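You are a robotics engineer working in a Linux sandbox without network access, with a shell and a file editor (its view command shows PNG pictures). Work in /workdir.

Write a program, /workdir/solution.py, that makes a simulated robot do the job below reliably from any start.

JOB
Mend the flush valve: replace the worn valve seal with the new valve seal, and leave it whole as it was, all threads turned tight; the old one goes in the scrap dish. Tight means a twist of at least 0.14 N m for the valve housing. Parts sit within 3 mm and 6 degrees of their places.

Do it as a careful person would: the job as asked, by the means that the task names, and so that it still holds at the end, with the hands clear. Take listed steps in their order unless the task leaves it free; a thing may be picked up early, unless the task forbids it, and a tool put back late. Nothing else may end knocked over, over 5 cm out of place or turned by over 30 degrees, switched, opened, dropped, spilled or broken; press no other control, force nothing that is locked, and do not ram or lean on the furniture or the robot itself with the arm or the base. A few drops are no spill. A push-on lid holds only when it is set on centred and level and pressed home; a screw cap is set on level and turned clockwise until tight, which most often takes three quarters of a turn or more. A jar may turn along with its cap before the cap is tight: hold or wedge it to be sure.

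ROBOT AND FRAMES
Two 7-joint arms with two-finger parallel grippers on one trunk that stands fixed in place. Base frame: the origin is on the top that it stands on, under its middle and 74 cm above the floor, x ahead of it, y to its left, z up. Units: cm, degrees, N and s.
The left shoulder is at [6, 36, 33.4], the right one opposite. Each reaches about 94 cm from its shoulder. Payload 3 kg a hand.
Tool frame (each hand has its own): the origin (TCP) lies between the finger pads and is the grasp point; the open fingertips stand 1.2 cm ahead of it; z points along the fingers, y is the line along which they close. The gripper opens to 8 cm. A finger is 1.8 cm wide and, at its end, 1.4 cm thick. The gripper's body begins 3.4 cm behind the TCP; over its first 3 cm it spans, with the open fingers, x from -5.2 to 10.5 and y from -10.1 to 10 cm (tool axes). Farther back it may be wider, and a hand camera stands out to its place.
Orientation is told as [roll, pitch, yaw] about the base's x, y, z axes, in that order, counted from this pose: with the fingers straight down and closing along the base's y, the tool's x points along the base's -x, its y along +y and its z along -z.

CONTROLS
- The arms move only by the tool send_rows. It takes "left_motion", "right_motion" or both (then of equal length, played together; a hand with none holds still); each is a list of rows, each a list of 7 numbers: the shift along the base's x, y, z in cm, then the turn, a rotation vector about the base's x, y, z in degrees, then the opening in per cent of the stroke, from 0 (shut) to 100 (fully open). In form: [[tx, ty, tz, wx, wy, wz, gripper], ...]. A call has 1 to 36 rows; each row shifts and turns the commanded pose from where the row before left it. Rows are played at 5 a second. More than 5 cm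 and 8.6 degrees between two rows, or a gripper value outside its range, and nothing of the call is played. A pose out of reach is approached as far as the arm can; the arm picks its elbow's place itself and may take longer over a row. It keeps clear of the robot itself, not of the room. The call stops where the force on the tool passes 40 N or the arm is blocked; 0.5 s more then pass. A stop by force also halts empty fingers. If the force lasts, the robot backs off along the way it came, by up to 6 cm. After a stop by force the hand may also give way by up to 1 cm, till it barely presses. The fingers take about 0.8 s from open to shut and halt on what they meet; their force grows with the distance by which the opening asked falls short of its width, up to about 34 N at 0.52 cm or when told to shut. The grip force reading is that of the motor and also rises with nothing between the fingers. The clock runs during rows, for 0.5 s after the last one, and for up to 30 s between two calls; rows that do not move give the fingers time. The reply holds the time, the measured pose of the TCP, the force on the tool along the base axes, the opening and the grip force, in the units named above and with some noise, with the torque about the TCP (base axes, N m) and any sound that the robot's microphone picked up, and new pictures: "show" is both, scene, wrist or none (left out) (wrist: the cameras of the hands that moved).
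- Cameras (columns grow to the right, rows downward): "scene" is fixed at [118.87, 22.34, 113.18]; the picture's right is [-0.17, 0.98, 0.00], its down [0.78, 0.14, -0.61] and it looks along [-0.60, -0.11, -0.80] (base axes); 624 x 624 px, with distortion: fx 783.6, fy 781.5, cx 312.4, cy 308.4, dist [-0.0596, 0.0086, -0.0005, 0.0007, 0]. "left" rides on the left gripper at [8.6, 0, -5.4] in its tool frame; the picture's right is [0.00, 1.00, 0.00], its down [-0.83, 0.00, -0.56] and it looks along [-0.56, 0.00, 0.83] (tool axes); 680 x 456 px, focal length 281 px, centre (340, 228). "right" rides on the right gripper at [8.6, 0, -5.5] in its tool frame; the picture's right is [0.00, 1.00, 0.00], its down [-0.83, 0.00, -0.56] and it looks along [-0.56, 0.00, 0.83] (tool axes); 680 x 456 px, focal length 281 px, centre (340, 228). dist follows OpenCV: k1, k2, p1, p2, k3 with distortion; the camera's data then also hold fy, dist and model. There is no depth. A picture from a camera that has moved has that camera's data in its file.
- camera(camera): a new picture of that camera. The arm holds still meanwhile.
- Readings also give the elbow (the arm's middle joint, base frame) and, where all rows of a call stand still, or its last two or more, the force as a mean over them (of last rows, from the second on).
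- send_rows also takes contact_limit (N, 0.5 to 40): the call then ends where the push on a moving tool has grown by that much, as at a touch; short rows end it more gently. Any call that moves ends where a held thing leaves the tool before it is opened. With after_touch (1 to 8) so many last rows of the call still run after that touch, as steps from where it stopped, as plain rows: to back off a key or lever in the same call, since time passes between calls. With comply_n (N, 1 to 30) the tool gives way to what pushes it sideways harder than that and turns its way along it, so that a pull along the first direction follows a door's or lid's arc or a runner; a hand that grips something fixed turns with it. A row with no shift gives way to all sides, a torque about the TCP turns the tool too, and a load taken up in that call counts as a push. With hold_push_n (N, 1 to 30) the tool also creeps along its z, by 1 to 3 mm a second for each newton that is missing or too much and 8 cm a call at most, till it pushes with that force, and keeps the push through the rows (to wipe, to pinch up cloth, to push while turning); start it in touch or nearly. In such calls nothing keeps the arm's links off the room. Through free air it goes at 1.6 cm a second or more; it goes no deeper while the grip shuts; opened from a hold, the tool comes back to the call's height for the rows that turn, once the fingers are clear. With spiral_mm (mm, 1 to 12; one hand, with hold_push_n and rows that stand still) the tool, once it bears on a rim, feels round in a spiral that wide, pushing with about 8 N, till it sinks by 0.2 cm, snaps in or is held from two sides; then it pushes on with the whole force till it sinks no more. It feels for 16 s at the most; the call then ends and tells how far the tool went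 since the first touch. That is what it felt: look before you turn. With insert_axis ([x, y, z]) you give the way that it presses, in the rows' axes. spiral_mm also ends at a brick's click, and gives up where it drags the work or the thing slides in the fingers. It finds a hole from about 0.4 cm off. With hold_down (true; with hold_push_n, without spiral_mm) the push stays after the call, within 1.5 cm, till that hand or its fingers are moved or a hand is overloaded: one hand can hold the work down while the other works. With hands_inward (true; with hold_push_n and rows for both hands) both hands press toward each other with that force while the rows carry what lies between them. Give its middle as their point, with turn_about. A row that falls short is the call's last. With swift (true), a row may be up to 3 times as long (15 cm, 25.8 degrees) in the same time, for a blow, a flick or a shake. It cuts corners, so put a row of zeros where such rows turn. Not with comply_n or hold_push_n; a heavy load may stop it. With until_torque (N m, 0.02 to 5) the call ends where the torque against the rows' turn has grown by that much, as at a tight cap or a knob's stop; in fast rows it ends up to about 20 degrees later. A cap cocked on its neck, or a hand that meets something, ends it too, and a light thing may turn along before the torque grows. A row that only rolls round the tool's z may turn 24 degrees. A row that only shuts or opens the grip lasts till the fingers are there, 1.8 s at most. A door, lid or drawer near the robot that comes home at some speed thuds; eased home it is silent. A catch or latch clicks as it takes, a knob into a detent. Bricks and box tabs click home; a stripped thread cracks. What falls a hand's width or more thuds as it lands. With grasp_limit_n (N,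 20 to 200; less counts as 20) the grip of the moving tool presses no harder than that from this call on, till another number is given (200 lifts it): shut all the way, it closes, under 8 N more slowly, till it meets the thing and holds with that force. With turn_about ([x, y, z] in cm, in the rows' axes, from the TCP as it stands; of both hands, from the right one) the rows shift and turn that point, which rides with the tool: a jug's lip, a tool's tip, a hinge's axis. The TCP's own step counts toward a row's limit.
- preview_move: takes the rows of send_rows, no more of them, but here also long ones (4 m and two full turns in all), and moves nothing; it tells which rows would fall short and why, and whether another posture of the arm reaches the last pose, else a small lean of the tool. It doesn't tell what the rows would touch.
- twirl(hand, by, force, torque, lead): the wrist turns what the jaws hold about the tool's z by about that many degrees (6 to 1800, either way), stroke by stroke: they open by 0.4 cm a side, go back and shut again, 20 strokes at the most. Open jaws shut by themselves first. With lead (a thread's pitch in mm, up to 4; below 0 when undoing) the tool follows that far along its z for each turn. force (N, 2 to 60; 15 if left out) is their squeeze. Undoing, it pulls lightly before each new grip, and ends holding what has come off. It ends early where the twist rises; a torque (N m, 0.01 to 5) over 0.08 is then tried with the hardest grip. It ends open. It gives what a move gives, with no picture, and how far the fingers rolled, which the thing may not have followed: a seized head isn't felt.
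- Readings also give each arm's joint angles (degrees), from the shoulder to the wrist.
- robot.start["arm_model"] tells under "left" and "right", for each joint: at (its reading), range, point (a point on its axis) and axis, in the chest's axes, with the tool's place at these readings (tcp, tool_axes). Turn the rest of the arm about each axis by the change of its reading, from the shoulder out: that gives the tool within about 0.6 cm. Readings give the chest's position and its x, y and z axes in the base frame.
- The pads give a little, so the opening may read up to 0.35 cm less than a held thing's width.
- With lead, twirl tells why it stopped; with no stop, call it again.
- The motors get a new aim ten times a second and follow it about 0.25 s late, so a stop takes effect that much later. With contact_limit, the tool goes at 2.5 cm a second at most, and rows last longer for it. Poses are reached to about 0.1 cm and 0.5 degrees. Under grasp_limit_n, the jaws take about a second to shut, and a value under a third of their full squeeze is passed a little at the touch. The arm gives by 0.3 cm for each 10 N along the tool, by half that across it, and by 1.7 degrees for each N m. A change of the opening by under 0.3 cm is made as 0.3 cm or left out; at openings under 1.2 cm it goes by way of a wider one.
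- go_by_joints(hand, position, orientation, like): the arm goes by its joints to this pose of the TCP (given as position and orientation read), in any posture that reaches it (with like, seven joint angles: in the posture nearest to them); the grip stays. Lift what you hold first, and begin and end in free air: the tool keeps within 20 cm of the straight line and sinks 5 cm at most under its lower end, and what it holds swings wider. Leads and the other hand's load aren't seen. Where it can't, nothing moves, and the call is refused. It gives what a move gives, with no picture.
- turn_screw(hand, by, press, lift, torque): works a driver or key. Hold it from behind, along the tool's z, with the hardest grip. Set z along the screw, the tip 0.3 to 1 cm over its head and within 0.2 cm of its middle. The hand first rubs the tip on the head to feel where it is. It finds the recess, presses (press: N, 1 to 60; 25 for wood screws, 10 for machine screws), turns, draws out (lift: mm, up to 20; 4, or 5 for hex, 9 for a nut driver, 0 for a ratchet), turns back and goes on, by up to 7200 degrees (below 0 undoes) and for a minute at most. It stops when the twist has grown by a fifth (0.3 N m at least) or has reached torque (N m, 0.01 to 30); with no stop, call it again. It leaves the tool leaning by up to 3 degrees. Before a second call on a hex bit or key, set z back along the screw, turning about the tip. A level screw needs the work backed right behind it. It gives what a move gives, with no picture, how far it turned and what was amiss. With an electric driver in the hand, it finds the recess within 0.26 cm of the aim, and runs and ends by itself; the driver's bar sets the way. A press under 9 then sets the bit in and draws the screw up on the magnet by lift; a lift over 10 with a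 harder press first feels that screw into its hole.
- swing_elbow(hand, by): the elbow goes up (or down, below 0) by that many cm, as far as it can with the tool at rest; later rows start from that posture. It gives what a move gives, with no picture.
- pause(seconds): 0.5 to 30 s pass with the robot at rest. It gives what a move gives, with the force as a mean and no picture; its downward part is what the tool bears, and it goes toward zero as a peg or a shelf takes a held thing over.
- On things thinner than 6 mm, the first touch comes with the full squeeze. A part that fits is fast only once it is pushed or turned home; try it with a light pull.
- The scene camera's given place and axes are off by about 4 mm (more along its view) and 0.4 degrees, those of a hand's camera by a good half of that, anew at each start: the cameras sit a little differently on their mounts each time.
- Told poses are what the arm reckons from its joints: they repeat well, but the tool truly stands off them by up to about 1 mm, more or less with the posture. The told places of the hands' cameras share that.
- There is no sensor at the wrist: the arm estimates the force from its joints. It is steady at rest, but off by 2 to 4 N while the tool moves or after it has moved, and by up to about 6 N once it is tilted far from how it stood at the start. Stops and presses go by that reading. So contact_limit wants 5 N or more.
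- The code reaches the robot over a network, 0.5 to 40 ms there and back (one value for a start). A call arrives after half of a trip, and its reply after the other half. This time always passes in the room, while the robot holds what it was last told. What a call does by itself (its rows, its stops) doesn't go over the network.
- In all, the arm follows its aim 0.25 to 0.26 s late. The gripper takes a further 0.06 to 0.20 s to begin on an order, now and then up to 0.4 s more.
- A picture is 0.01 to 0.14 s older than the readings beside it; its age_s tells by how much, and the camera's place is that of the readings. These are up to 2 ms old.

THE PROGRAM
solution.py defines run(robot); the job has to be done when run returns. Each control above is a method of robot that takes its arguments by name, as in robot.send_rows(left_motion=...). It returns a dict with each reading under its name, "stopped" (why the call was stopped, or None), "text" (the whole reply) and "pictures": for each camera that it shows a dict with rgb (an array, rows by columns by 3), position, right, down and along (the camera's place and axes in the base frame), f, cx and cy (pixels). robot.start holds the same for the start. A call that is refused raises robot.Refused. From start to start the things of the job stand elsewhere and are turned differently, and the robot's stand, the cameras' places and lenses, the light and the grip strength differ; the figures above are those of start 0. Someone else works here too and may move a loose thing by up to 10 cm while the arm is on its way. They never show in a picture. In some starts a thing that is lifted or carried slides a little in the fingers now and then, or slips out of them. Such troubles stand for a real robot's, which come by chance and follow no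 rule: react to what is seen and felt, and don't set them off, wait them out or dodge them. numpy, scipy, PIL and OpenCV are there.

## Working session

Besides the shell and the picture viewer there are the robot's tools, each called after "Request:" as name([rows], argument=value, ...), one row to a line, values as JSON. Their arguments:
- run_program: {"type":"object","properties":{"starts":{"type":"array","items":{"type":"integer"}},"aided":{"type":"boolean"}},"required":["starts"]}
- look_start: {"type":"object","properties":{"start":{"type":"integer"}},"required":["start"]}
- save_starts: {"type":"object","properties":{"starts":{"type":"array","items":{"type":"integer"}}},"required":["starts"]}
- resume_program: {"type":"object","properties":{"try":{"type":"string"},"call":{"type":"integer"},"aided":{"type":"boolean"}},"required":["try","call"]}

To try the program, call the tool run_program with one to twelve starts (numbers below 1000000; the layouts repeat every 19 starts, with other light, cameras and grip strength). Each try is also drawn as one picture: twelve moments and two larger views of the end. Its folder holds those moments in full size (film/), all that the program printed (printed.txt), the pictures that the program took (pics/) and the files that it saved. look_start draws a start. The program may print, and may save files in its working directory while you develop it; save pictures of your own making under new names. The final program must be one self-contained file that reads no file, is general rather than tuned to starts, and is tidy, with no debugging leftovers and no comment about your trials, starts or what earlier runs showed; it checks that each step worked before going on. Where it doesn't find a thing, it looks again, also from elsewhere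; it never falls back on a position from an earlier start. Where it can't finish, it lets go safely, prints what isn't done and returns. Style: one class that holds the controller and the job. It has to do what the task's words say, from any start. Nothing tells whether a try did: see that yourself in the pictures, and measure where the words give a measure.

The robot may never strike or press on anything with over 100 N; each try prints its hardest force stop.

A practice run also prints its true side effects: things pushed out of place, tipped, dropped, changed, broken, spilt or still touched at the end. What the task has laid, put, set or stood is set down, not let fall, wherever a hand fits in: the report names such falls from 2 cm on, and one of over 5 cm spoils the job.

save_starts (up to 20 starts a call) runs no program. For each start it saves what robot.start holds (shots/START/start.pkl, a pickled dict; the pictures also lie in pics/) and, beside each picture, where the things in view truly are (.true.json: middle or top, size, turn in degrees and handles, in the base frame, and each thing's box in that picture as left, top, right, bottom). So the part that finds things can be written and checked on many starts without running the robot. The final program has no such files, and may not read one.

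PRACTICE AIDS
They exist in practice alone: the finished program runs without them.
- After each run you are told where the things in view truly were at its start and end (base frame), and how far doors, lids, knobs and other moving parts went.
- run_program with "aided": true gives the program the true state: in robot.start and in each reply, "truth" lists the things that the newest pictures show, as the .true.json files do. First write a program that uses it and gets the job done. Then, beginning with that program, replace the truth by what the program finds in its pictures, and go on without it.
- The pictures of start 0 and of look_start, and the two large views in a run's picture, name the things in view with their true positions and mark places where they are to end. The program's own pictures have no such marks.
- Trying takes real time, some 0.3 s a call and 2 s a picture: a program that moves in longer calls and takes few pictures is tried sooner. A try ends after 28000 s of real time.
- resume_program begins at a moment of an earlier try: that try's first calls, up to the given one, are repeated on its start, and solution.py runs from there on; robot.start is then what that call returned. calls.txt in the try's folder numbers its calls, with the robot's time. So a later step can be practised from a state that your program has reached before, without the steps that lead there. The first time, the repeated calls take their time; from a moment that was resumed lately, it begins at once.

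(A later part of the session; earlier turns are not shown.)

```bash
cd /workdir; ls; wc -l src/*.py dev/*.py; cat src/a_head.py src/a_view.py
```

```text
__pycache__
dev
pics
runs
shots
solution.py
src
start0
surv
tmp
  168 src/a_head.py
  154 src/a_view.py
   61 src/a_xmodels.py
   39 src/b_init.py
  171 src/c_kin.py
  138 src/d_motion.py
  146 src/e_see.py
   76 src/f_plan.py
  122 src/g_hand.py
  357 src/h_job.py
   19 dev/e1.py
   18 dev/e10.py
   14 dev/e11.py
   24 dev/e12.py
   21 dev/e13.py
   14 dev/e14.py
   27 dev/e15.py
   15 dev/e16.py
    9 dev/e17.py
   25 dev/e2.py
   18 dev/e3.py
   23 dev/e4.py
   15 dev/e5.py
   20 dev/e6.py
   30 dev/e7.py
   12 dev/e8.py
   23 dev/e9.py
   52 dev/kin.py
   27 dev/s1.py
   56 dev/xlib.py
 1894 total
"""Mend the flush valve: strip it, change its seal and build it up again.

Lengths are in cm, angles in degrees, forces in N; poses are 4 x 4 matrices in the base frame.
"""
import itertools

import cv2
import numpy as np
from scipy import ndimage
from scipy.spatial.transform import Rotation

HANDS = ("left", "right")
OTHER = {"left": "right", "right": "left"}
SIDEWAYS = np.array([0.0, 1.0, 0.0])
UP = np.array([0.0, 0.0, 1.0])
FINGERS_DOWN = np.diag([-1.0, 1.0, -1.0])
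AZIMUTHS = np.arange(0.0, 360.0, 15.0)
STIFFNESS = 21.0  # N for each cm that the arm and the pads give along the tool
UNEASE = np.array([0.003, 0.008, 0.006, 0.004, 0.005, 0.003, 0.004])  # a degree off mid-range
REST = (25.0, 66.0, 46.0)  # where the left hand waits; the right one waits opposite
LOOKOUTS = [(24.0, 8.0, 46.0), (55.0, 5.0, 44.0), (52.0, 42.0, 44.0)]

# Balls that cover the right wrist and hand (the left is their mirror image):
# x, y, z in the tool frame, and radius.
HAND_BALLS = np.array(
    [(0, 0, -b, 4.9) for b in (13.5, 19, 25)]
    + [(0, y, -b, 2.4) for y in (-8, -4, 0, 4, 8) for b in (5.4, 8.5)]
    + [(0, y, -b, 1.4) for y in (-4.8, 4.8) for b in (0, 2.5)]
    + [(0, -7, -13, 2.8), (-4, 0, -6, 2.2), (9.3, 0, -6.3, 2.0), (5.5, 0, -8, 1.2)])
# Upright cylinders that cover the trunk and the arms' columns: x, y, radius, top.
TRUNK_POSTS = [(1, 0, 7.5, 16), (-3, 0, 3.0, 120),
               (6, 36, 7, 36), (1, 36, 11, 8), (6, -36, 7, 36), (1, -36, 11, 8)]
# The same for the things of the job: radius, top.
THING_POSTS = {"valve": [(6.6, 1.1), (2.9, 14.3)], "dish": [(7.2, 2.2)], "tray": [(7.2, 1.1)],
               "seal": [(2.2, 1.8)], "worn seal": [(2.2, 1.8)], "button": [(2.1, 1.9)],
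               "housing": [(2.9, 10.2)], "plunger": [(2.2, 6.4)]}

# The map of the table top: corner, cell size and number of cells along x, y and z.
MAP_CORNER = np.array([-30.0, -90.0, 0.0])
MAP_CELL = 1.5
MAP_SHAPE = (88, 121, 32)
TALLEST = 28.0  # taken as the height of whatever cannot be seen over


def cross_matrix(axis):
    return np.cross(np.eye(3), axis)


def spin(axis, degrees):
    """Rotation matrices about one unit axis."""
    k = cross_matrix(axis)
    angle = np.radians(np.asarray(degrees, float))[..., None, None]
    return np.eye(3) + np.sin(angle) * k + (1 - np.cos(angle)) * (k @ k)


def apply(matrix, vector):
    return (matrix @ np.asarray(vector)[..., None])[..., 0]


def transposed(matrix):
    return np.swapaxes(matrix, -1, -2)


def wrapped(degrees, period=360):
    return (degrees + period / 2) % period - period / 2


def heading(azimuth):
    return apply(spin(UP, azimuth), np.array([1.0, 0.0, 0.0]))


def at_height(place, z):
    return np.array([place[0], place[1], z], float)


def make_pose(position, rotation):
    position, rotation = np.asarray(position, float), np.asarray(rotation, float)
    pose = np.zeros(np.broadcast_shapes(position.shape[:-1], rotation.shape[:-2]) + (4, 4))
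    pose[..., :3, :3], pose[..., :3, 3], pose[..., 3, 3] = rotation, position, 1
    return pose


def hand_pose(position, azimuth, lean=0.0):
    """The hand leans from upright till it points along the azimuth; its camera is on that side."""
    return make_pose(position, spin(UP, azimuth + 180) @ spin(SIDEWAYS, lean) @ FINGERS_DOWN)


def stance(pose):
    """The azimuth and the lean of a hand."""
    azimuth = np.degrees(np.arctan2(pose[1, 1], pose[0, 1])) + 90
    return azimuth, np.degrees(np.arctan2(pose[:3, 2] @ heading(azimuth), -pose[2, 2]))


def on_side(hand, point):
    return np.multiply(point, (1, 1 if hand == "left" else -1, 1))


def shifted(pose, shift):
    return make_pose(pose[..., :3, 3] + shift, pose[..., :3, :3])


def lifted_to(pose, z):
    return shifted(pose, UP * (z - pose[2, 3]))


def turn_between(first, second):
    return Rotation.from_matrix(second[:3, :3] @ first[:3, :3].T).as_rotvec(degrees=True)


def line(first, second, step=4.0, turn_step=8.0):
    """Evenly spaced poses from just after the first up to the second."""
    shift, turn = second[:3, 3] - first[:3, 3], turn_between(first, second)
    count = int(np.ceil(max(np.linalg.norm(shift) / step, np.linalg.norm(turn) / turn_step, 1)))
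    part = np.arange(1, count + 1)[:, None] / count
    turns = Rotation.from_rotvec(part * turn, degrees=True).as_matrix()
    return make_pose(first[:3, 3] + part * shift, turns @ first[:3, :3])


def polyline(*poses):
    return np.concatenate([poses[0][None]] + [line(a, b) for a, b in zip(poses, poses[1:])])


def sweep(pivot, first, second, long_way):
    """Poses that swing round an upright pivot, the hand turning the short or the long way."""
    ends = []
    for pose in (first, second):
        x, y, _ = pose[:3, 3] - pivot
        ends.append(np.array([np.hypot(x, y), np.degrees(np.arctan2(y, x)), pose[2, 3], *stance(pose)]))
    change = ends[1] - ends[0]
    twist = wrapped(change[3] - change[1])
    change[3] = change[1] + twist - 360 * np.sign(twist) * long_way
    around = np.radians(change[1]) * max(ends[0][0], ends[1][0])
    count = int(max(np.linalg.norm([change[0], around, change[2]]) / 4, np.hypot(*change[3:]) / 7.5)) + 1
    radius, bearing, z, azimuth, lean = (ends[0] + np.linspace(0, 1, count + 1)[:, None] * change).T
    points = at_height(pivot, 0) + radius[:, None] * heading(bearing) + z[:, None] * UP
    return hand_pose(points, azimuth, lean)


def padded(paths):
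    """Paths in one array, the shorter ones resting at their ends."""
    longest = max(len(path) for path in paths)
    return np.array([path[np.minimum(np.arange(longest), len(path) - 1)] for path in paths])


def ball_gaps(first, second):
    """The gap between each ball of one set and each of another; a ball is x, y, z and radius."""
    a, b = first[..., :3], second[..., :3]
    squares = (a ** 2).sum(-1)[..., :, None] + (b ** 2).sum(-1)[..., None, :] - 2 * a @ transposed(b)
    return np.sqrt(np.maximum(squares, 0)) - first[..., :, None, 3] - second[..., None, :, 3]


def angle_about(axis, first, second):
    """The turn about the axis that takes the first vector towards the second."""
    flat = (first * second).sum(-1) - (first @ axis) * (second @ axis)
    return np.degrees(np.arctan2(np.cross(first, second) @ axis, flat))


def two_turns(outer, inner, source, goal, branch):
    """Turns about two crossing axes that take source to goal, and whether there are any."""
    cosine, normal = outer @ inner, np.cross(outer, inner)
    a = (cosine * (source @ inner) - goal @ outer) / (cosine ** 2 - 1)
    b = (cosine * (goal @ outer) - source @ inner) / (cosine ** 2 - 1)
    rest = ((goal * goal).sum(-1) - a ** 2 - b ** 2 - 2 * a * b * cosine) / (normal @ normal)
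    middle = a[:, None] * outer + b[:, None] * inner
    middle += branch * np.sqrt(np.maximum(rest, 0))[:, None] * normal
    return angle_about(outer, middle, goal), angle_about(inner, source, middle), rest >= 0




def project(view, points):
    """Pixel columns and rows of points; those behind the camera fall far outside."""
    local = (points - view["camera"][:3, 3]) @ view["camera"][:3, :3]
    depth = local[..., 2:]
    pixels = view["f"] * local[..., :2] / np.maximum(depth, 0.5) + view["centre"]
    return np.where(depth > 0.5, pixels, -1e4)


def lookup(image, pixels, outside=0.0):
    flat = pixels.reshape(-1, 2).T[::-1]
    return ndimage.map_coordinates(image, flat, order=1, cval=outside).reshape(pixels.shape[:-1])


def tints(rgb):
    """Log red/green, green/blue and brightness, counted from those of the table's wood."""
    logs = np.log(cv2.GaussianBlur(rgb.astype(np.float32), (0, 0), 0.7) + 6)
    tint = logs @ np.array([[1, 0, 0.5], [-1, 1, 0.3], [0, -1, 0.2]], np.float32)
    sample = tint[::2, ::2].reshape(-1, 3)
    counts, reds, yellows = np.histogram2d(sample[:, 0], sample[:, 1], 40, [(0, 0.4), (0.1, 0.5)])
    counts = ndimage.gaussian_filter(counts, 1.5) * np.exp(15 * yellows[:-1])
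    red, yellow = np.unravel_index(counts.argmax(), counts.shape)
    wood = np.abs(sample[:, :2] - (reds[red], yellows[yellow])).max(1) < 0.05
    return tint - np.median(sample[wood] if wood.any() else sample, axis=0)


def likeness(view, colour):
    """How like the colour each pixel is, from 0 to 1; "plain" is all but thin dark lines."""
    if colour not in view and colour == "plain":
        lines = cv2.morphologyEx(view["tint"][..., 2], cv2.MORPH_BLACKHAT, np.ones((9, 9), np.uint8))
        view[colour] = 1 - np.minimum(lines / 0.35, 1)
    elif colour not in view:
        middle, spread = np.array(COLOURS[colour], np.float32)
        view[colour] = 1 / (1 + (((np.maximum(view["tint"], -1.3) - middle) / spread) ** 2).sum(2) ** 2)
    return view[colour]


def placed(pose, points):
    return points @ pose[:3, :3].T + pose[:3, 3]


def body(*rings, stretch=(0.0, 0.0)):
    """The corners of a round body from its rings (radius, height), stretched to a rounded box."""
    around = heading(np.arange(5.0, 360.0, 10.0))
    return np.concatenate([radius * around + np.sign(around) * (*stretch, 0) + z * UP for radius, z in rings])


def box(xs, ys, zs):
    return np.array(list(itertools.product(xs, ys, zs)))


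def finger_solids(width):
    """The pads and the fingers behind them, in the tool frame."""
    pad = box((-0.95, 0.95), (0, 0.86), (-0.45, 0.95))
    link = np.vstack([box((-0.95, 0.95), (0.86, 1.3), (-0.45, 0.95)), box((-1.1, 1.1), (1.5, 2.5), (-3.4, -2))])
    return [(corners + SIDEWAYS * width / 2) * (1, side, 1) for corners in (pad, link) for side in (1, -1)]


def cover(mask, view, points):
    pixels = project(view, points)
    if pixels.min() > -1e4:
        cv2.fillConvexPoly(mask, cv2.convexHull(np.round(pixels).astype(np.int32)), 1)


def outlines(view, solids, pose):
    """For each coloured solid: the points of its outline that are in sight, and their ways out.

    Solids come top first, so that each may hide those that follow.
    """
    hidden = view["hidden"].copy()
    for colour, corners in solids:
        pixels = project(view, placed(pose, corners))
        if colour and pixels.min() > -1e4:
            order = cv2.convexHull(pixels.astype(np.float32), returnPoints=False)[:, 0]
            order = np.append(order, order[0])
            sides = np.diff(pixels[order], axis=0)
            lengths = np.linalg.norm(sides, axis=1) + 1e-9
            along = np.append(0, np.cumsum(lengths))
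            side, part = np.divmod(np.interp((np.arange(OUTLINE_POINTS) + 0.5) / OUTLINE_POINTS,
                                             along / along[-1], np.arange(len(along))), 1)
            side, part = side.astype(int), part[:, None]
            points = (1 - part) * corners[order[side]] + part * corners[order[side + 1]]
            normals = sides[side, ::-1] * (1, -1) / lengths[side, None]
            spots = project(view, placed(pose, points))[:, None] + normals[:, None] * [[-3], [0], [3]]
            seen = lookup(hidden, spots, 1).max(1) == 0
            yield colour, points[seen], normals[seen]
        cover(hidden, view, placed(pose, corners))


def small_motion(change):
    """A shift and a turn; a unit of turn moves what is 5 cm from the axis by 1 cm."""
    return make_pose(change[..., :3], Rotation.from_rotvec(change[..., 3:] / 5).as_matrix())


def fit(views, solids, pose, freedoms, reach=1.5):
    """Draw a model onto its outline in the pictures, moving it only in the ways given."""
    nudges = small_motion(0.01 * np.asarray(freedoms, float))
    steps = np.linspace(-2, 2, 21)
    middles = (steps[1:] + steps[:-1]) / 2
    for span in np.append(np.geomspace(reach, 0.1, 7), [0.1] * 3):
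        system, pull = np.eye(len(nudges)) * 0.3, np.zeros(len(nudges))
        for view in views:
            scale = view["f"] / np.linalg.norm(pose[:3, 3] - view["camera"][:3, 3])
            radius = max(span * scale, 1.6)
            for colour, points, normals in outlines(view, solids, pose):
                pixels = project(view, placed(pose, points))
                across = pixels[:, None] + radius * steps[:, None] * normals[:, None]
                drops = np.maximum(-np.diff(lookup(likeness(view, colour), across, np.nan)), 0)
                drops = np.nan_to_num(drops) * np.exp(-middles ** 2 / 2)
                weights = drops.sum(1)
                offsets = radius * (drops @ middles) / (weights + 1e-6)
                rates = np.array([((project(view, placed(pose @ nudge, points)) - pixels) * normals).sum(1)
                                  for nudge in nudges]) / 0.01
                system += (rates * weights ** 2 / radius ** 2) @ rates.T
                pull += (rates * weights ** 2 / radius ** 2) @ offsets
        pose = pose @ small_motion(np.linalg.solve(system, pull) @ freedoms)
    return pose


def match(view, solids, pose):
    """How clearly the outline of each colour shows where the model has it, from 0 to 1."""
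    contrasts = {colour: [] for colour, _ in solids if colour}
    for colour, points, normals in outlines(view, solids, pose):
        pixels, image = project(view, placed(pose, points)), likeness(view, colour)
        contrasts[colour].extend(lookup(image, pixels - 3 * normals) - lookup(image, pixels + 3 * normals))
    return {colour: np.sum(values) / max(len(values), OUTLINE_POINTS / 3) for colour, values in contrasts.items()}


def clearness(views, solids, pose):
    return np.mean([list(match(view, solids, pose).values()) for view in views])


def search(views, solids, around, radius, height=0.0):
    """The pose in which an upright model best shows within a radius of a place, and how well."""
    offsets = np.arange(-radius, radius + 0.1, 0.8)
    grid = at_height(around, height) + box(offsets, offsets, (0,))
    shares = np.zeros((len(views), len(grid)))
    coloured = [(colour, corners) for colour, corners in solids if colour]
    for (share, view), (colour, corners) in itertools.product(zip(shares, views), coloured):
        inner = corners.mean(0) + (corners[::7] - corners.mean(0)) * (0.5, 0.5, 0.7)
        image = likeness(view, colour) * (view["hidden"] == 0)
        share += lookup(image, project(view, grid[:, None] + inner)).mean(1) / len(coloured)
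    scores = ndimage.gaussian_filter(np.sort(shares, 0)[-2:].mean(0).reshape(len(offsets), -1), 1.2)
    peaks = np.flatnonzero((scores == ndimage.maximum_filter(scores, 5)) & (scores > 0.5 * scores.max()))
    angular = any(np.ptp(np.hypot(*corners[:36, :2].T)) > 0.1 for _, corners in solids)
    found = [(0.0, make_pose(at_height(around, height), np.eye(3)))]
    for peak in peaks[np.argsort(-scores.ravel()[peaks])][:5]:
        best = [views[i] for i in np.argsort(-shares[:, peak])[:2]]
        for yaw in (0, 45, 90, 135) if angular else (0,):
            pose = fit(best, solids, make_pose(grid[peak], spin(UP, yaw)), ON_TABLE[:2 + angular])
            found.append((clearness(best, solids, pose), pose))
    score, pose = max(found, key=lambda item: item[0])
    return pose, score
```

```bash
cd /workdir; cat src/a_xmodels.py src/b_init.py src/c_kin.py
```

```text
# Colours as tints: their middle and how far they spread.
COLOURS = {"wood": ((0.0, 0.0, -0.2), (0.07, 0.09, 1.5)),
           "blue": ((-0.55, -0.66, -0.8), (0.33, 0.3, 1.5)),
           "red": ((0.95, -0.16, -0.5), (0.52, 0.35, 1.5)),
           "yellow": ((0.05, 0.85, -0.1), (0.3, 0.5, 1.5)),
           "brown": ((0.2, 0.1, -1.0), (0.22, 0.28, 0.6)),
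           "pale": ((-0.18, -0.33, 0.0), (0.16, 0.18, 0.9)),
           "slate": ((-0.22, -0.37, -0.9), (0.17, 0.2, 0.8)),
           "black": ((-0.19, -0.33, -1.3), (0.22, 0.28, 0.9))}
OUTLINE_POINTS = 90
# The things as convex solids, top first, each with its foot at the origin.
SOLIDS = {"button": [("pale", body((2.08, 0), (2.08, 1.7), (1.9, 1.9)))],
          "housing": [("blue", body((2.8, -0.1), (2.8, 9.5), (2.1, 10.2)))],
          "plunger": [(None, body((0.9, 3), (0.9, 6.4))), ("yellow", body((2.17, 0.55), (2.17, 2.95))),
                      (None, body((2.05, 0), (2.05, 0.5)))],
          "seal": [("red", body((2.22, 0), (2.22, 0.45), (1.92, 1.4)))],
          "worn seal": [("brown", body((2.22, 0), (2.22, 0.45), (1.92, 1.4)))],
          "base": [(None, body((0.4, 3.4), (0.4, 13.8))), (None, body((3.1, 1.1), (3.1, 2.2), (2.5, 3.4))),
                   ("slate", body((1.66, 0.3), (1.66, 1.05), stretch=(4.1, 2.5)))],
          "dish": [("black", body((1.5, 0), (1.5, 2.2), stretch=(3.85, 3.85)))]}
# Heights of the parts' feet in the whole valve, top part first, and of the tip of its rod.
SEATS = {"button": 12.4, "housing": 2.2, "plunger": 4.8, "worn seal": 3.4, "seal": 3.4, "base": 0.0}
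ROD_TIP = 13.8
TRAY_FLOOR = 0.4
THREAD = 720.0  # degrees from where the housing catches to where it is tight
STROKE = 96.0
# How things are held: height of the grip over the foot, their width, and their own height.
GRIPS = {"button": (1.45, 4.1, 1.9), "housing": (9.2, 5.55, 10.2), "plunger": (6.1, 1.75, 6.4),
         "seal": (1.45, 4.0, 1.4), "worn seal": (1.5, 4.25, 1.4),
         "valve": (11.4, 5.55, 14.3), "base": (12.3, 0.75, 13.8)}
ON_TABLE = np.eye(6)[[0, 1, 5]]
IN_HAND = np.eye(6)[[0, 1, 2, 4]]


def grip_pose(name, foot, azimuth, lean=0.0):
    """Where the hand grips a thing that stands at this place."""
    short = 0.7 * np.sin(np.radians(lean))
    return hand_pose(foot + UP * GRIPS[name][0] - short * heading(azimuth), azimuth, lean)


def holder_poses(place, azimuth, height):
    """A level hand that holds the valve at this height: above and behind it, behind it, and on it."""
    behind = at_height(place, height) - 12 * heading(azimuth)
    points = at_height(behind, 22), behind, at_height(place, height) - 0.4 * heading(azimuth)
    return hand_pose(np.array(points), azimuth, 90)


def down_to(pose, height):
    """The path straight down to a pose from this far above it."""
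    return polyline(shifted(pose, UP * height), pose)


def yaw_of(pose):
    return np.degrees(np.arctan2(pose[1, 0], pose[0, 0]))


def turned(pose, degrees):
    """The pose turned about the upright through its own origin."""
    return make_pose(pose[:3, 3], spin(UP, degrees) @ pose[:3, :3])


class ValveJob:
    """The controller of the two arms, and the job that they do."""

    def __init__(self, robot):
        self.robot = robot
        self.reading = dict(robot.start)
        self.arms = {hand: self.read_arm(hand) for hand in HANDS}
        self.aim = {hand: self.pose(hand) for hand in HANDS}
        self.opening = dict.fromkeys(HANDS, 100.0)
        self.idle_force = dict.fromkeys(HANDS, 0.0)
        self.mounts = dict.fromkeys(HANDS, np.eye(4))  # how each camera sits off its told place
        self.loads = dict.fromkeys(HANDS)  # what each hand carries, and how
        self.resting = dict.fromkeys(HANDS)  # the balls of each arm where it waits
        self.heard = ""
        self.free_space = np.zeros(MAP_SHAPE) + np.arange(MAP_SHAPE[2]) * MAP_CELL - TALLEST
        self.inland = None  # how far each cell of the table top is from its edge
        self.things = {}  # poses of what stands loose on the table
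        self.stack = {name: z for name, z in SEATS.items() if name != "seal"}  # what is on the valve
        self.home = None  # where the valve is to be left
        self.button_yaw = 0.0  # how the button is turned on the valve
        self.screwed = THREAD  # how far the housing is turned on

    # ------------------------------------------------------------------ readings

    def pose(self, hand):
        turn = Rotation.from_euler("xyz", self.reading[hand + "_orientation"], degrees=True)
        return make_pose(self.reading[hand + "_position"], turn.as_matrix() @ FINGERS_DOWN)

    def joints(self, hand):
        return np.array(self.reading[hand + "_joint angles"])

    def width(self, hand):
        return self.reading[hand + "_gripper_width"]

    def standing(self, hand):
        return self.balls(hand, self.joints(hand))

    # ------------------------------------------------------------------ the arms' geometry

    def read_arm(self, hand):
        """The arm's joints and the balls that cover it, as they stand at the start."""
        model = self.robot.start["arm_model"][hand]
        chest = np.array(self.robot.start["chest position"])
        points, axes = np.array(model["point"]) + chest, np.array(model["axis"])
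        axes /= np.linalg.norm(axes, axis=1)[:, None]
        tool = make_pose(model["tcp"] + chest, np.transpose(model["tool_axes"]))
        twists = np.zeros((7, 4, 4))
        for twist, axis, point in zip(twists, axes, points):
            twist[:3, :3], twist[:3, 3] = cross_matrix(axis), -np.cross(axis, point)
        shoulder, elbow, wrist = points[0], points[3], points[4]
        upper = axes[2] * np.sign(axes[2] @ (elbow - shoulder))
        fore = axes[4] * np.sign(axes[4] @ (wrist - elbow))
        mirror = 1 if hand == "right" else -1
        inwards = mirror * axes[5]
        balls = [(0, shoulder + 7 * axes[1], 6.0), (0, shoulder - 7 * axes[1], 6.0),
                 (2, shoulder + 13 * upper, 7.0), (2, shoulder + 24 * upper, 6.5),
                 (3, elbow + 5.3 * axes[3], 6.0), (3, elbow - 5.3 * axes[3], 6.0),
                 (3, wrist - 32 * fore, 6.3), (3, wrist - 24 * fore, 6.0),
                 (4, wrist - 16 * fore + 4 * inwards, 5.5), (4, wrist - 8 * fore + 8 * inwards, 4.5),
                 (4, wrist + 7 * inwards, 5.8), (5, wrist, 5.5)]
        arm_count = len(balls)
        balls += [(6, (tool @ [x, mirror * y, z, 1])[:3], radius) for x, y, z, radius in HAND_BALLS]
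        limits = np.array(model["range"])
        limits[3, 0] = max(limits[3, 0], 30)  # a stretched arm neither steers nor feels well
        return dict(at=np.array(model["at"]), limits=limits, points=points, axes=axes, tool=tool,
                    twists=twists, squares=twists @ twists, arm_count=arm_count,
                    links=np.array([ball[0] for ball in balls]),
                    centres=np.array([[*ball[1], 1] for ball in balls]),
                    radii=np.array([ball[2] for ball in balls]))

    def link_motions(self, hand, joints):
        """How each link has moved from where it stood at the start."""
        arm = self.arms[hand]
        angle = np.radians(joints - arm["at"])[..., None, None]
        links = np.eye(4) + np.sin(angle) * arm["twists"] + (1 - np.cos(angle)) * arm["squares"]
        for j in range(1, 7):
            links[..., j, :, :] = links[..., j - 1, :, :] @ links[..., j, :, :]
        return links

    def balls(self, hand, joints):
        """Centre and radius of the balls that cover the arm at these joint angles."""
        arm = self.arms[hand]
        balls = apply(self.link_motions(hand, joints)[..., arm["links"], :, :], arm["centres"])
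        balls[..., 3] = arm["radii"]
        return balls

    def postures(self, hand, poses):
        """The postures that reach each pose, sampled over the last joint: pose numbers, angles."""
        arm = self.arms[hand]
        axes, limits, at = arm["axes"], arm["limits"], arm["at"]
        shoulder, elbow, wrist, flange = arm["points"][[0, 3, 4, 6]]
        samples = np.arange(limits[6, 0] + 8, limits[6, 1] - 7, 8.0) - at[6]
        number, q7 = np.repeat(np.arange(len(poses)), len(samples)), np.tile(samples, len(poses))
        back = spin(axes[6], -q7)
        motion = poses[number] @ np.linalg.inv(arm["tool"])
        motion = motion @ make_pose(flange - back @ flange, back)
        goal = apply(transposed(motion[:, :3, :3]), shoulder - motion[:, :3, 3]) - wrist
        fore, upper = wrist - elbow, shoulder - elbow
        cosine = (fore @ fore + upper @ upper - (goal ** 2).sum(1))
        cosine /= 2 * np.linalg.norm(fore) * np.linalg.norm(upper)
        q4 = angle_about(axes[3], fore, upper) - np.degrees(np.arccos(np.clip(cosine, -1, 1)))
        bend = spin(axes[3], q4)
        bent = transposed(bend) @ upper - fore
        numbers, solutions, middle = [], [], limits.mean(1)
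        for wrist_branch in (1, -1):
            q5, q6, wrist_ok = two_turns(axes[4], axes[5], goal, bent, wrist_branch)
            rest = motion[:, :3, :3] @ transposed(bend @ spin(axes[4], q5) @ spin(axes[5], q6))
            for branch in (1, -1):
                q1, q2, shoulder_ok = two_turns(axes[0], axes[1], axes[2], rest @ axes[2], branch)
                roll = transposed(spin(axes[0], q1) @ spin(axes[1], q2)) @ rest
                q3 = angle_about(axes[2], axes[3], roll @ axes[3])
                joints = wrapped(np.stack([q1, q2, q3, q4, q5, q6, q7], 1) + at - middle) + middle
                ok = wrist_ok & shoulder_ok & (abs(cosine) < 1)
                ok &= ((joints > limits[:, 0]) & (joints < limits[:, 1])).all(1)
                numbers.append(number[ok])
                solutions.append(joints[ok])
        return np.concatenate(numbers), np.concatenate(solutions)

    def follow(self, hand, joints, paths):
        """The joint angles along paths, moving the joints as little as may be, and the miss."""
        arm = self.arms[hand]
        trace, misses = [], []
        for k in range(paths.shape[1]):
            for _ in range(3):
                links = self.link_motions(hand, joints)
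                tool = links[:, 6] @ arm["tool"]
                axes = apply(links[..., :3, :3], arm["axes"])
                points = apply(links[..., :3, :3], arm["points"]) + links[..., :3, 3]
                rates = np.concatenate([np.cross(axes, tool[:, None, :3, 3] - points), 30 * axes], 2)
                turn = np.cross(tool[:, :3, :3], paths[:, k, :3, :3], axis=1).sum(2) / 2
                error = np.concatenate([paths[:, k, :3, 3] - tool[:, :3, 3], 30 * turn], 1)
                damped = transposed(rates) @ rates + np.eye(6)
                change = np.degrees(rates @ np.linalg.solve(damped, error[..., None]))[..., 0]
                joints = joints + np.clip(change, -12, 12)
            trace.append(joints)
            misses.append(np.linalg.norm(error, axis=1))
        return np.stack(trace, 1), np.stack(misses, 1)

    # ------------------------------------------------------------------ planning

    def room(self, points, skip=()):
        """How far points are from all that stands on the table, bar the things named."""
        cells = np.moveaxis((points - MAP_CORNER) / MAP_CELL, -1, 0)
        room = ndimage.map_coordinates(self.free_space, cells, order=1, mode="nearest")
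        posts = TRUNK_POSTS + [(*pose[:2, 3], *post) for name, pose in self.things.items()
                               if name not in skip for post in THING_POSTS[name]]
        for x, y, radius, top in posts:
            aside = np.hypot(points[..., 0] - x, points[..., 1] - y) - radius
            room = np.minimum(room, np.hypot(np.maximum(aside, 0), np.maximum(points[..., 2] - top, 0)))
        return room

    def margin(self, hand, joints, other, skip=(), close_work=False):
        """What a posture has to spare, in cm, to the room, the other arm's balls and its limits.

        In close work the two hands are placed to fit each other, so only their arms are kept apart.
        """
        arm = self.arms[hand]
        count = arm["arm_count"]
        balls = self.balls(hand, joints)
        centres, radii = balls[..., :3], arm["radii"]
        gaps = self.room(centres, skip) - radii - 1.0
        gaps[..., :count] = np.minimum(gaps[..., :count] - 1.5, centres[..., :count, 2] - radii[:count] - 1)
        gaps[..., :3] = np.inf  # these sit on the arm's own column
        gaps[..., 9:] = np.minimum(gaps[..., 9:], ball_gaps(balls[..., 9:, :], balls[..., :4, :]).min(-1) - 1.5)
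        if other is not None:
            apart = ball_gaps(balls, other.reshape(-1, 4)) - 2.0
            if close_work:
                apart[..., count:, np.arange(apart.shape[-1]) % len(radii) >= count] = np.inf
            gaps = np.minimum(gaps, apart.min(-1))
        spare = gaps.min(-1)
        if self.loads[hand]:
            load = self.loads[hand]
            foot = (self.link_motions(hand, joints)[..., 6, :, :] @ arm["tool"] @ load["grip"])[..., :3, 3]
            spare = np.minimum(spare, self.room(foot + UP, skip) - THING_POSTS[load["name"]][0][0] - 1)
        slack = np.minimum(joints - arm["limits"][:, 0], arm["limits"][:, 1] - joints).min(-1)
        return np.minimum(spare, (slack - 4) / 4)

    def rate(self, hand, joints, paths, other, **conditions):
        """Follow paths from postures: the joint angles, and the margin at each pose."""
        trace, misses = self.follow(hand, joints, paths)
        margins = self.margin(hand, trace, other, **conditions)
        return trace, np.where(misses > 0.3, -9.0, margins)

    def options(self, hand, paths, other=None, **conditions):
        """The best way to follow each of these paths, best first, if it has any."""
        paths = padded(paths)
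        numbers, joints = self.postures(hand, paths[:, 0])
        if len(numbers) == 0:
            return []
        unease = np.linalg.norm((joints - self.arms[hand]["limits"].mean(1)) * UNEASE, axis=1)
        margins = self.margin(hand, joints, other, **conditions)
        order = np.argsort(unease - np.minimum(margins, 3))
        order = order[margins[order] >= 0]
        order = np.concatenate([order[numbers[order] == n][:8] for n in range(len(paths))])
        if len(order) == 0:
            return []
        numbers, joints, unease = numbers[order], joints[order], unease[order]
        trace, margins = self.rate(hand, joints, paths[numbers], other, **conditions)
        margins = margins.min(1)
        merits = np.minimum(margins, 3) - unease
        best = {}
        for i in np.argsort(-merits):
            if margins[i] >= 0:
                best.setdefault(numbers[i], dict(hand=hand, number=numbers[i], path=paths[numbers[i]],
                                                 trace=trace[i], margin=margins[i], merit=merits[i],
                                                 other=other, conditions=conditions))
        return list(best.values())
```

```bash
cd /workdir; cat src/d_motion.py src/e_see.py
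```

```text
    # ------------------------------------------------------------------ moving

    def send(self, hand, poses, **options):
        """Lead the hand through poses, one a row. Tells why it stopped, if it did."""
        for first in range(0, len(poses), 36):
            rows = []
            for pose in poses[first:first + 36]:
                aim, self.aim[hand] = self.aim[hand], pose
                rows.append([*(pose[:3, 3] - aim[:3, 3]), *turn_between(aim, pose), self.opening[hand]])
            reply = self.robot.send_rows(**{hand + "_motion": np.round(rows, 4).tolist()}, **options)
            self.reading.update(reply)
            self.heard += "".join(reply["text"].split("heard:")[1:])
            if reply["stopped"]:
                self.aim[hand] = self.pose(hand)
                return reply["stopped"]
        return None

    def glide(self, hand, poses, **options):
        """Follow poses through free air."""
        stopped = self.send(hand, np.concatenate([poses, poses[-1:]]), **options)
        self.aim[hand] = self.pose(hand)
        self.idle_force[hand] = self.reading[hand + "_force"][2]
        if stopped:
            raise RuntimeError(f"the {hand} hand was stopped on its way: {stopped}")

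    def move(self, hand, pose, step=4.0):
        self.glide(hand, line(self.aim[hand], pose, step))

    def creep(self, hand, pose):
        """Move where things are close, and give up at a touch."""
        self.glide(hand, line(self.aim[hand], pose, 0.45), contact_limit=8)

    def feel(self, hand, pose, limit, step=0.15):
        """Move slowly until the push grows by the limit; tells whether it did."""
        stopped = self.send(hand, line(self.aim[hand], pose, step), contact_limit=limit)
        if stopped and "force" not in stopped:
            raise RuntimeError(f"the {hand} hand was stopped at its work: {stopped}")
        return bool(stopped)

    def nudge(self, hand, rise, step=0.25):
        """Shift the aim up or down while in touch, and let the hand come to rest."""
        goal = shifted(self.aim[hand], UP * rise)
        stopped = self.send(hand, np.concatenate([line(self.aim[hand], goal, step), [goal] * 2]))
        if stopped:
            raise RuntimeError(f"the {hand} hand was stopped at its work: {stopped}")

    def push(self, hand):
        return self.reading[hand + "_force"][2] - self.idle_force[hand]

    def bear(self, hand, force):
        """Press down with this force; with none, ease off whatever the hand pushes or pulls."""
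        for _ in range(3):
            if abs(force - self.push(hand)) < 2.5:
                break
            self.nudge(hand, (self.push(hand) - force) / STIFFNESS)

    def jaws(self, hand, width):
        self.opening[hand] = min(100.0, width / 0.08)
        self.send(hand, self.aim[hand][None].repeat(2, 0))

    def travel(self, option):
        """Bring a hand to the start of a planned path, in a posture that can follow it."""
        hand, goal = option["hand"], option["path"][0]
        for attempt in range(3):
            route = self.route(option) if attempt < 2 else None
            if route is None:
                self.change_posture(option)
            else:
                self.glide(hand, route)
            miss = np.linalg.norm(self.pose(hand)[:3] - goal[:3], axis=0) @ (10, 10, 0, 1)
            if miss < 2 and self.fitness(option, self.joints(hand)[None])[0] >= 0:
                return
        raise RuntimeError(f"the {hand} hand does not get to its work")

    def fitness(self, option, joints):
        """What there is to spare when the option's path is begun from these postures."""
        paths = np.repeat(option["path"][None], len(joints), 0)
        _, margins = self.rate(option["hand"], joints, paths, option["other"], **option["conditions"])
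        return margins.min(1) - min(option["margin"] - 1.0, 0.0)

    def route(self, option):
        """The shortest safe rows to the start of a planned path, if there are any."""
        hand, start, goal = option["hand"], self.aim[option["hand"]], option["path"][0]
        routes = []
        for height, long_way in itertools.product((0, 26, 34, 42, 50), (False, True)):
            first, second = (lifted_to(pose, max(pose[2, 3], height)) for pose in (start, goal))
            across = sweep(self.arms[hand]["points"][0], first, second, long_way)
            routes.append(np.concatenate([line(start, across[0]), across[1:], line(second, goal)]))
        other = self.standing(OTHER[hand])
        joints = np.tile(self.joints(hand), (len(routes), 1))
        trace, margins = self.rate(hand, joints, padded(routes), other)
        ends = np.minimum(self.margin(hand, joints[0], other), margins[:, -1])
        spare = margins.min(1) - np.clip(ends - 0.5, -3, 0)
        safe = np.minimum(spare, self.fitness(option, trace[:, -1]))
        merits = np.minimum(safe, 2) - np.array([len(route) for route in routes]) / 20
        return routes[np.argmax(np.where(safe >= 0, merits, -np.inf))] if safe.max() >= 0 else None

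    def change_posture(self, option):
        """Rise, go by the joints to above the start of a planned path, and come down to it."""
        hand, start, goal = option["hand"], self.aim[option["hand"]], option["path"][0]
        other = self.standing(OTHER[hand])
        ways = []
        for height in (34, 40, 46, 52, 58):
            ups = [line(pose, lifted_to(pose, max(pose[2, 3], height))) for pose in (start, goal)]
            joints = np.array([self.joints(hand), option["trace"][0]])
            trace, margins = self.rate(hand, joints, padded(ups), other)
            swing = self.margin(hand, np.linspace(*trace[:, -1], 30), other).min()
            if margins.min() > -3:
                ways.append((min(swing, 3) + height / 50, ups, trace[1, -1]))
        if not ways:
            raise RuntimeError(f"the {hand} arm has no room to change its posture")
        _, (rise, above), posture = max(ways, key=lambda way: way[0])
        self.glide(hand, rise)
        angles = Rotation.from_matrix(goal[:3, :3] @ FINGERS_DOWN).as_euler("xyz", degrees=True)
        reply = self.robot.go_by_joints(hand=hand, position=above[-1, :3, 3].tolist(),
                                        orientation=angles.tolist(), like=posture.tolist())
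        self.reading.update(reply)
        self.aim[hand] = self.pose(hand)
        if reply["stopped"]:
            raise RuntimeError(f"the {hand} arm was stopped on its way: {reply['stopped']}")
        self.move(hand, goal)

    def go_to(self, hand, poses):
        """Go to whichever of these poses suits the arm best."""
        options = self.options(hand, [pose[None] for pose in poses], self.standing(OTHER[hand]))
        if not options:
            raise RuntimeError(f"the {hand} hand has nowhere to go")
        self.travel(min(options, key=self.effort))

    def effort(self, option):
        return np.abs(option["trace"][0] - self.joints(option["hand"])).max() / 60 - option["merit"]

    def rest(self, hand):
        spot = on_side(hand, REST)
        if np.linalg.norm(self.pose(hand)[:3, 3] - spot) > 2:
            self.go_to(hand, hand_pose(spot, AZIMUTHS))
        self.resting[hand] = self.standing(hand)

    # ------------------------------------------------------------------ seeing

    def snap(self, hand):
        """A view from the hand's camera, with a mask of what its fingers hide."""
        reply = self.robot.camera(camera=hand)
        self.reading.update(reply)
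        picture, tool = reply["pictures"][hand], self.pose(hand)
        told = make_pose(picture["position"], np.transpose([picture[k] for k in ("right", "down", "along")]))
        on_hand = np.linalg.inv(tool) @ told
        view = dict(hand=hand, tool=tool, on_hand=on_hand, camera=tool @ self.mounts[hand] @ on_hand,
                    f=picture["f"], centre=np.array([picture["cx"], picture["cy"]]),
                    rgb=picture["rgb"], tint=tints(picture["rgb"]),
                    hidden=np.zeros(picture["rgb"].shape[:2], np.uint8))
        for corners in finger_solids(self.width(hand)):
            cover(view["hidden"], view, placed(tool, corners))
        view["hidden"] = cv2.dilate(view["hidden"], np.ones((3, 3), np.uint8))
        return view

    def calibrate(self, hand, views):
        """Find how the camera truly sits from its finger pads, which stay dark in every view."""
        grey = np.max([view["rgb"].mean(2) for view in views], 0)
        bench = dict(views[0], camera=views[0]["on_hand"], hidden=0 * views[0]["hidden"])
        pads, half = finger_solids(self.width(hand))[:2], self.width(hand) / 2 + 0.2
        dark = lookup(grey, project(bench, np.mean(pads, 1))).mean()
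        bench["pad"] = np.clip((dark + 70 - grey) / 50, 0, 1)
        solids = [(None, box((-1, 1), (-half, half), (-0.6, 1.3)))] + [("pad", pad) for pad in pads]
        freedoms = np.vstack([np.eye(6)[:3], np.append(np.zeros(3), bench["camera"][:3, 2])])
        pose = fit([bench], solids, np.eye(4), freedoms, 0.4)
        if clearness([bench], solids, pose) > 0.5:
            self.mounts[hand] = np.linalg.inv(pose)
        for view in views:
            view["camera"] = view["tool"] @ self.mounts[hand] @ view["on_hand"]

    def chart(self, views):
        """Map the table: space is free wherever a camera has seen bare wood through it."""
        cells = np.moveaxis(np.indices(MAP_SHAPE), 0, -1) * MAP_CELL + MAP_CORNER
        clear = np.zeros(MAP_SHAPE, bool)
        for view in views:
            wood = ndimage.distance_transform_edt(cv2.medianBlur(likeness(view, "wood"), 5) > 0.5)
            depth = (cells - view["camera"][:3, 3]) @ view["camera"][:3, 2]
            clear |= lookup(wood, project(view, cells)) * depth / view["f"] > 0.7
        patches, _ = ndimage.label(clear[..., 0])
        bare = clear[..., 0] & (np.bincount(patches.ravel())[patches] > 40)
        table = np.zeros(bare.shape, np.uint8)
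        cv2.fillConvexPoly(table, cv2.convexHull(cv2.findNonZero(bare.astype(np.uint8))), 1)
        self.inland = ndimage.distance_transform_edt(np.pad(table, 1))[1:-1, 1:-1] * MAP_CELL
        standing = ~clear[..., 0] & (self.inland > MAP_CELL)
        known = [(*pose[:2, 3], 8.5) for pose in self.things.values()]
        for x, y, radius in known + [(x, y, radius + 2.5) for x, y, radius, _ in TRUNK_POSTS]:
            standing &= np.hypot(cells[..., 0, 0] - x, cells[..., 0, 1] - y) > radius
        solid = ~clear & ndimage.binary_opening(standing)[..., None] & (cells[..., 2] < TALLEST)
        solid = ndimage.binary_propagation(solid & (cells[..., 2] == 0), np.ones((3, 3, 3)), solid)
        solid = np.logical_or.accumulate(solid[..., ::-1], 2)[..., ::-1]
        self.free_space = ndimage.distance_transform_edt(~solid) * MAP_CELL

    def solids(self, name):
        """The model of a thing; that of the valve has the parts that now show on it."""
        if name != "valve":
            return SOLIDS[name]
        shown = [part for part in SEATS if part in self.stack
                 and ("housing" not in self.stack or part in ("button", "housing", "base"))]
        return [(None if part == "worn seal" else colour, corners + UP * self.stack[part])
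                for part in shown for colour, corners in SOLIDS[part]]

    def spot(self, views, name, around, radius):
        """Note where the views show a thing near a place; tells whether they do."""
        solids = self.solids(name)
        pose, score = search(views, solids, around, radius)
        if score < 0.45:
            return False
        if "seal" in name:
            ring = pose[:3, 3] + 3.6 * heading(AZIMUTHS)
            if max(lookup(likeness(view, "wood"), project(view, ring)).mean() for view in views) < 0.4:
                pose = fit(views, solids, shifted(pose, UP * TRAY_FLOOR), ON_TABLE[:2])
        if name in self.things:  # the outline does not tell how a round thing is turned
            change = wrapped(yaw_of(pose) - yaw_of(self.things[name]), 180) * (name == "valve")
            pose = make_pose(pose[:3, 3], turned(self.things[name], change)[:3, :3])
        self.things[name] = pose
        return True

    def without_load(self, view):
        """The view with what the hand carries masked out."""
        load, hidden = self.loads[view["hand"]], view["hidden"].copy()
        for _, corners in self.solids(load["name"]) if load else ():
            cover(hidden, view, placed(view["tool"] @ load["grip"], corners * 1.1))
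        return dict(view, hidden=hidden)

    def look(self, hand, name):
        """Look at a thing, if need be from elsewhere; tells how far it is from where it was."""
        before = self.things[name]
        view = self.snap(hand)
        if self.loads[hand]:
            self.check_load(view)
        views = [self.without_load(view)]
        if not (self.spot(views, name, before[:3, 3], 2) or self.spot(views, name, before[:3, 3], 14)):
            self.hunt(hand, name, before[:3, 3])
            return np.inf
        return np.linalg.norm((self.things[name] - before)[:2, 3])

    def hunt(self, hand, name, around):
        """Look for a thing from high up, from more and more places."""
        self.withdraw(hand)
        views = []
        for offset in ((0, 0), (15, 0), (0, 15), (0, -15), (-12, 0)):
            poses = [hand_pose(at_height(around[:2] + offset, z), AZIMUTHS, 34) for z in (34, 44)]
            try:
                self.go_to(hand, np.concatenate(poses))
            except RuntimeError:
                continue
            views.append(self.without_load(self.snap(hand)))
            if self.spot(views, name, around, 15 + 8 * len(views)):
                return
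        raise RuntimeError(f"the {name} is nowhere to be seen")

    def held_solids(self, hand):
        name = self.loads[hand]["name"]
        if name == "button":
            return [("plain", body((1.69, 1.9)))]
        squash = min(self.width(hand) / 4.25, 1) if name == "seal" else 1
        return [(colour, corners * (1, squash, 1)) for colour, corners in self.solids(name)]

    def learn_load(self, view):
        """See how a thing sits in the fingers while it still stands level at a known height."""
        load = self.loads[view["hand"]]
        solids, pose = self.held_solids(view["hand"]), view["tool"] @ load["grip"]
        start = turned(pose, stance(view["tool"])[0] - yaw_of(pose))
        level = fit([view], solids, start, IN_HAND[:2], 0.6)
        load["grip"] = np.linalg.inv(view["tool"]) @ make_pose(level[:3, 3], pose[:3, :3])
        load["seen"] = np.linalg.inv(view["tool"]) @ fit([view], solids, level, IN_HAND, 0.2)

    def check_load(self, view):
        """Follow how far a carried thing has slid or tipped in the fingers."""
        load = self.loads[view["hand"]]
        if "seen" in load:
            pose = fit([view], self.held_solids(view["hand"]), view["tool"] @ load["seen"], IN_HAND, 0.6)
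            seen = np.linalg.inv(view["tool"]) @ pose
            load["grip"], load["seen"] = seen @ np.linalg.inv(load["seen"]) @ load["grip"], seen

    def valve_follows(self, hand, rise):
        """Raise the hand a little with what it grips; tells whether the valve's base comes along."""
        self.nudge(hand, rise)
        view, base = self.without_load(self.snap(hand)), self.things["valve"]
        scores = [clearness([view], SOLIDS["base"], fit([view], SOLIDS["base"], pose, ON_TABLE, 0.3))
                  for pose in (base, shifted(base, UP * rise))]
        return scores[1] > scores[0]
```

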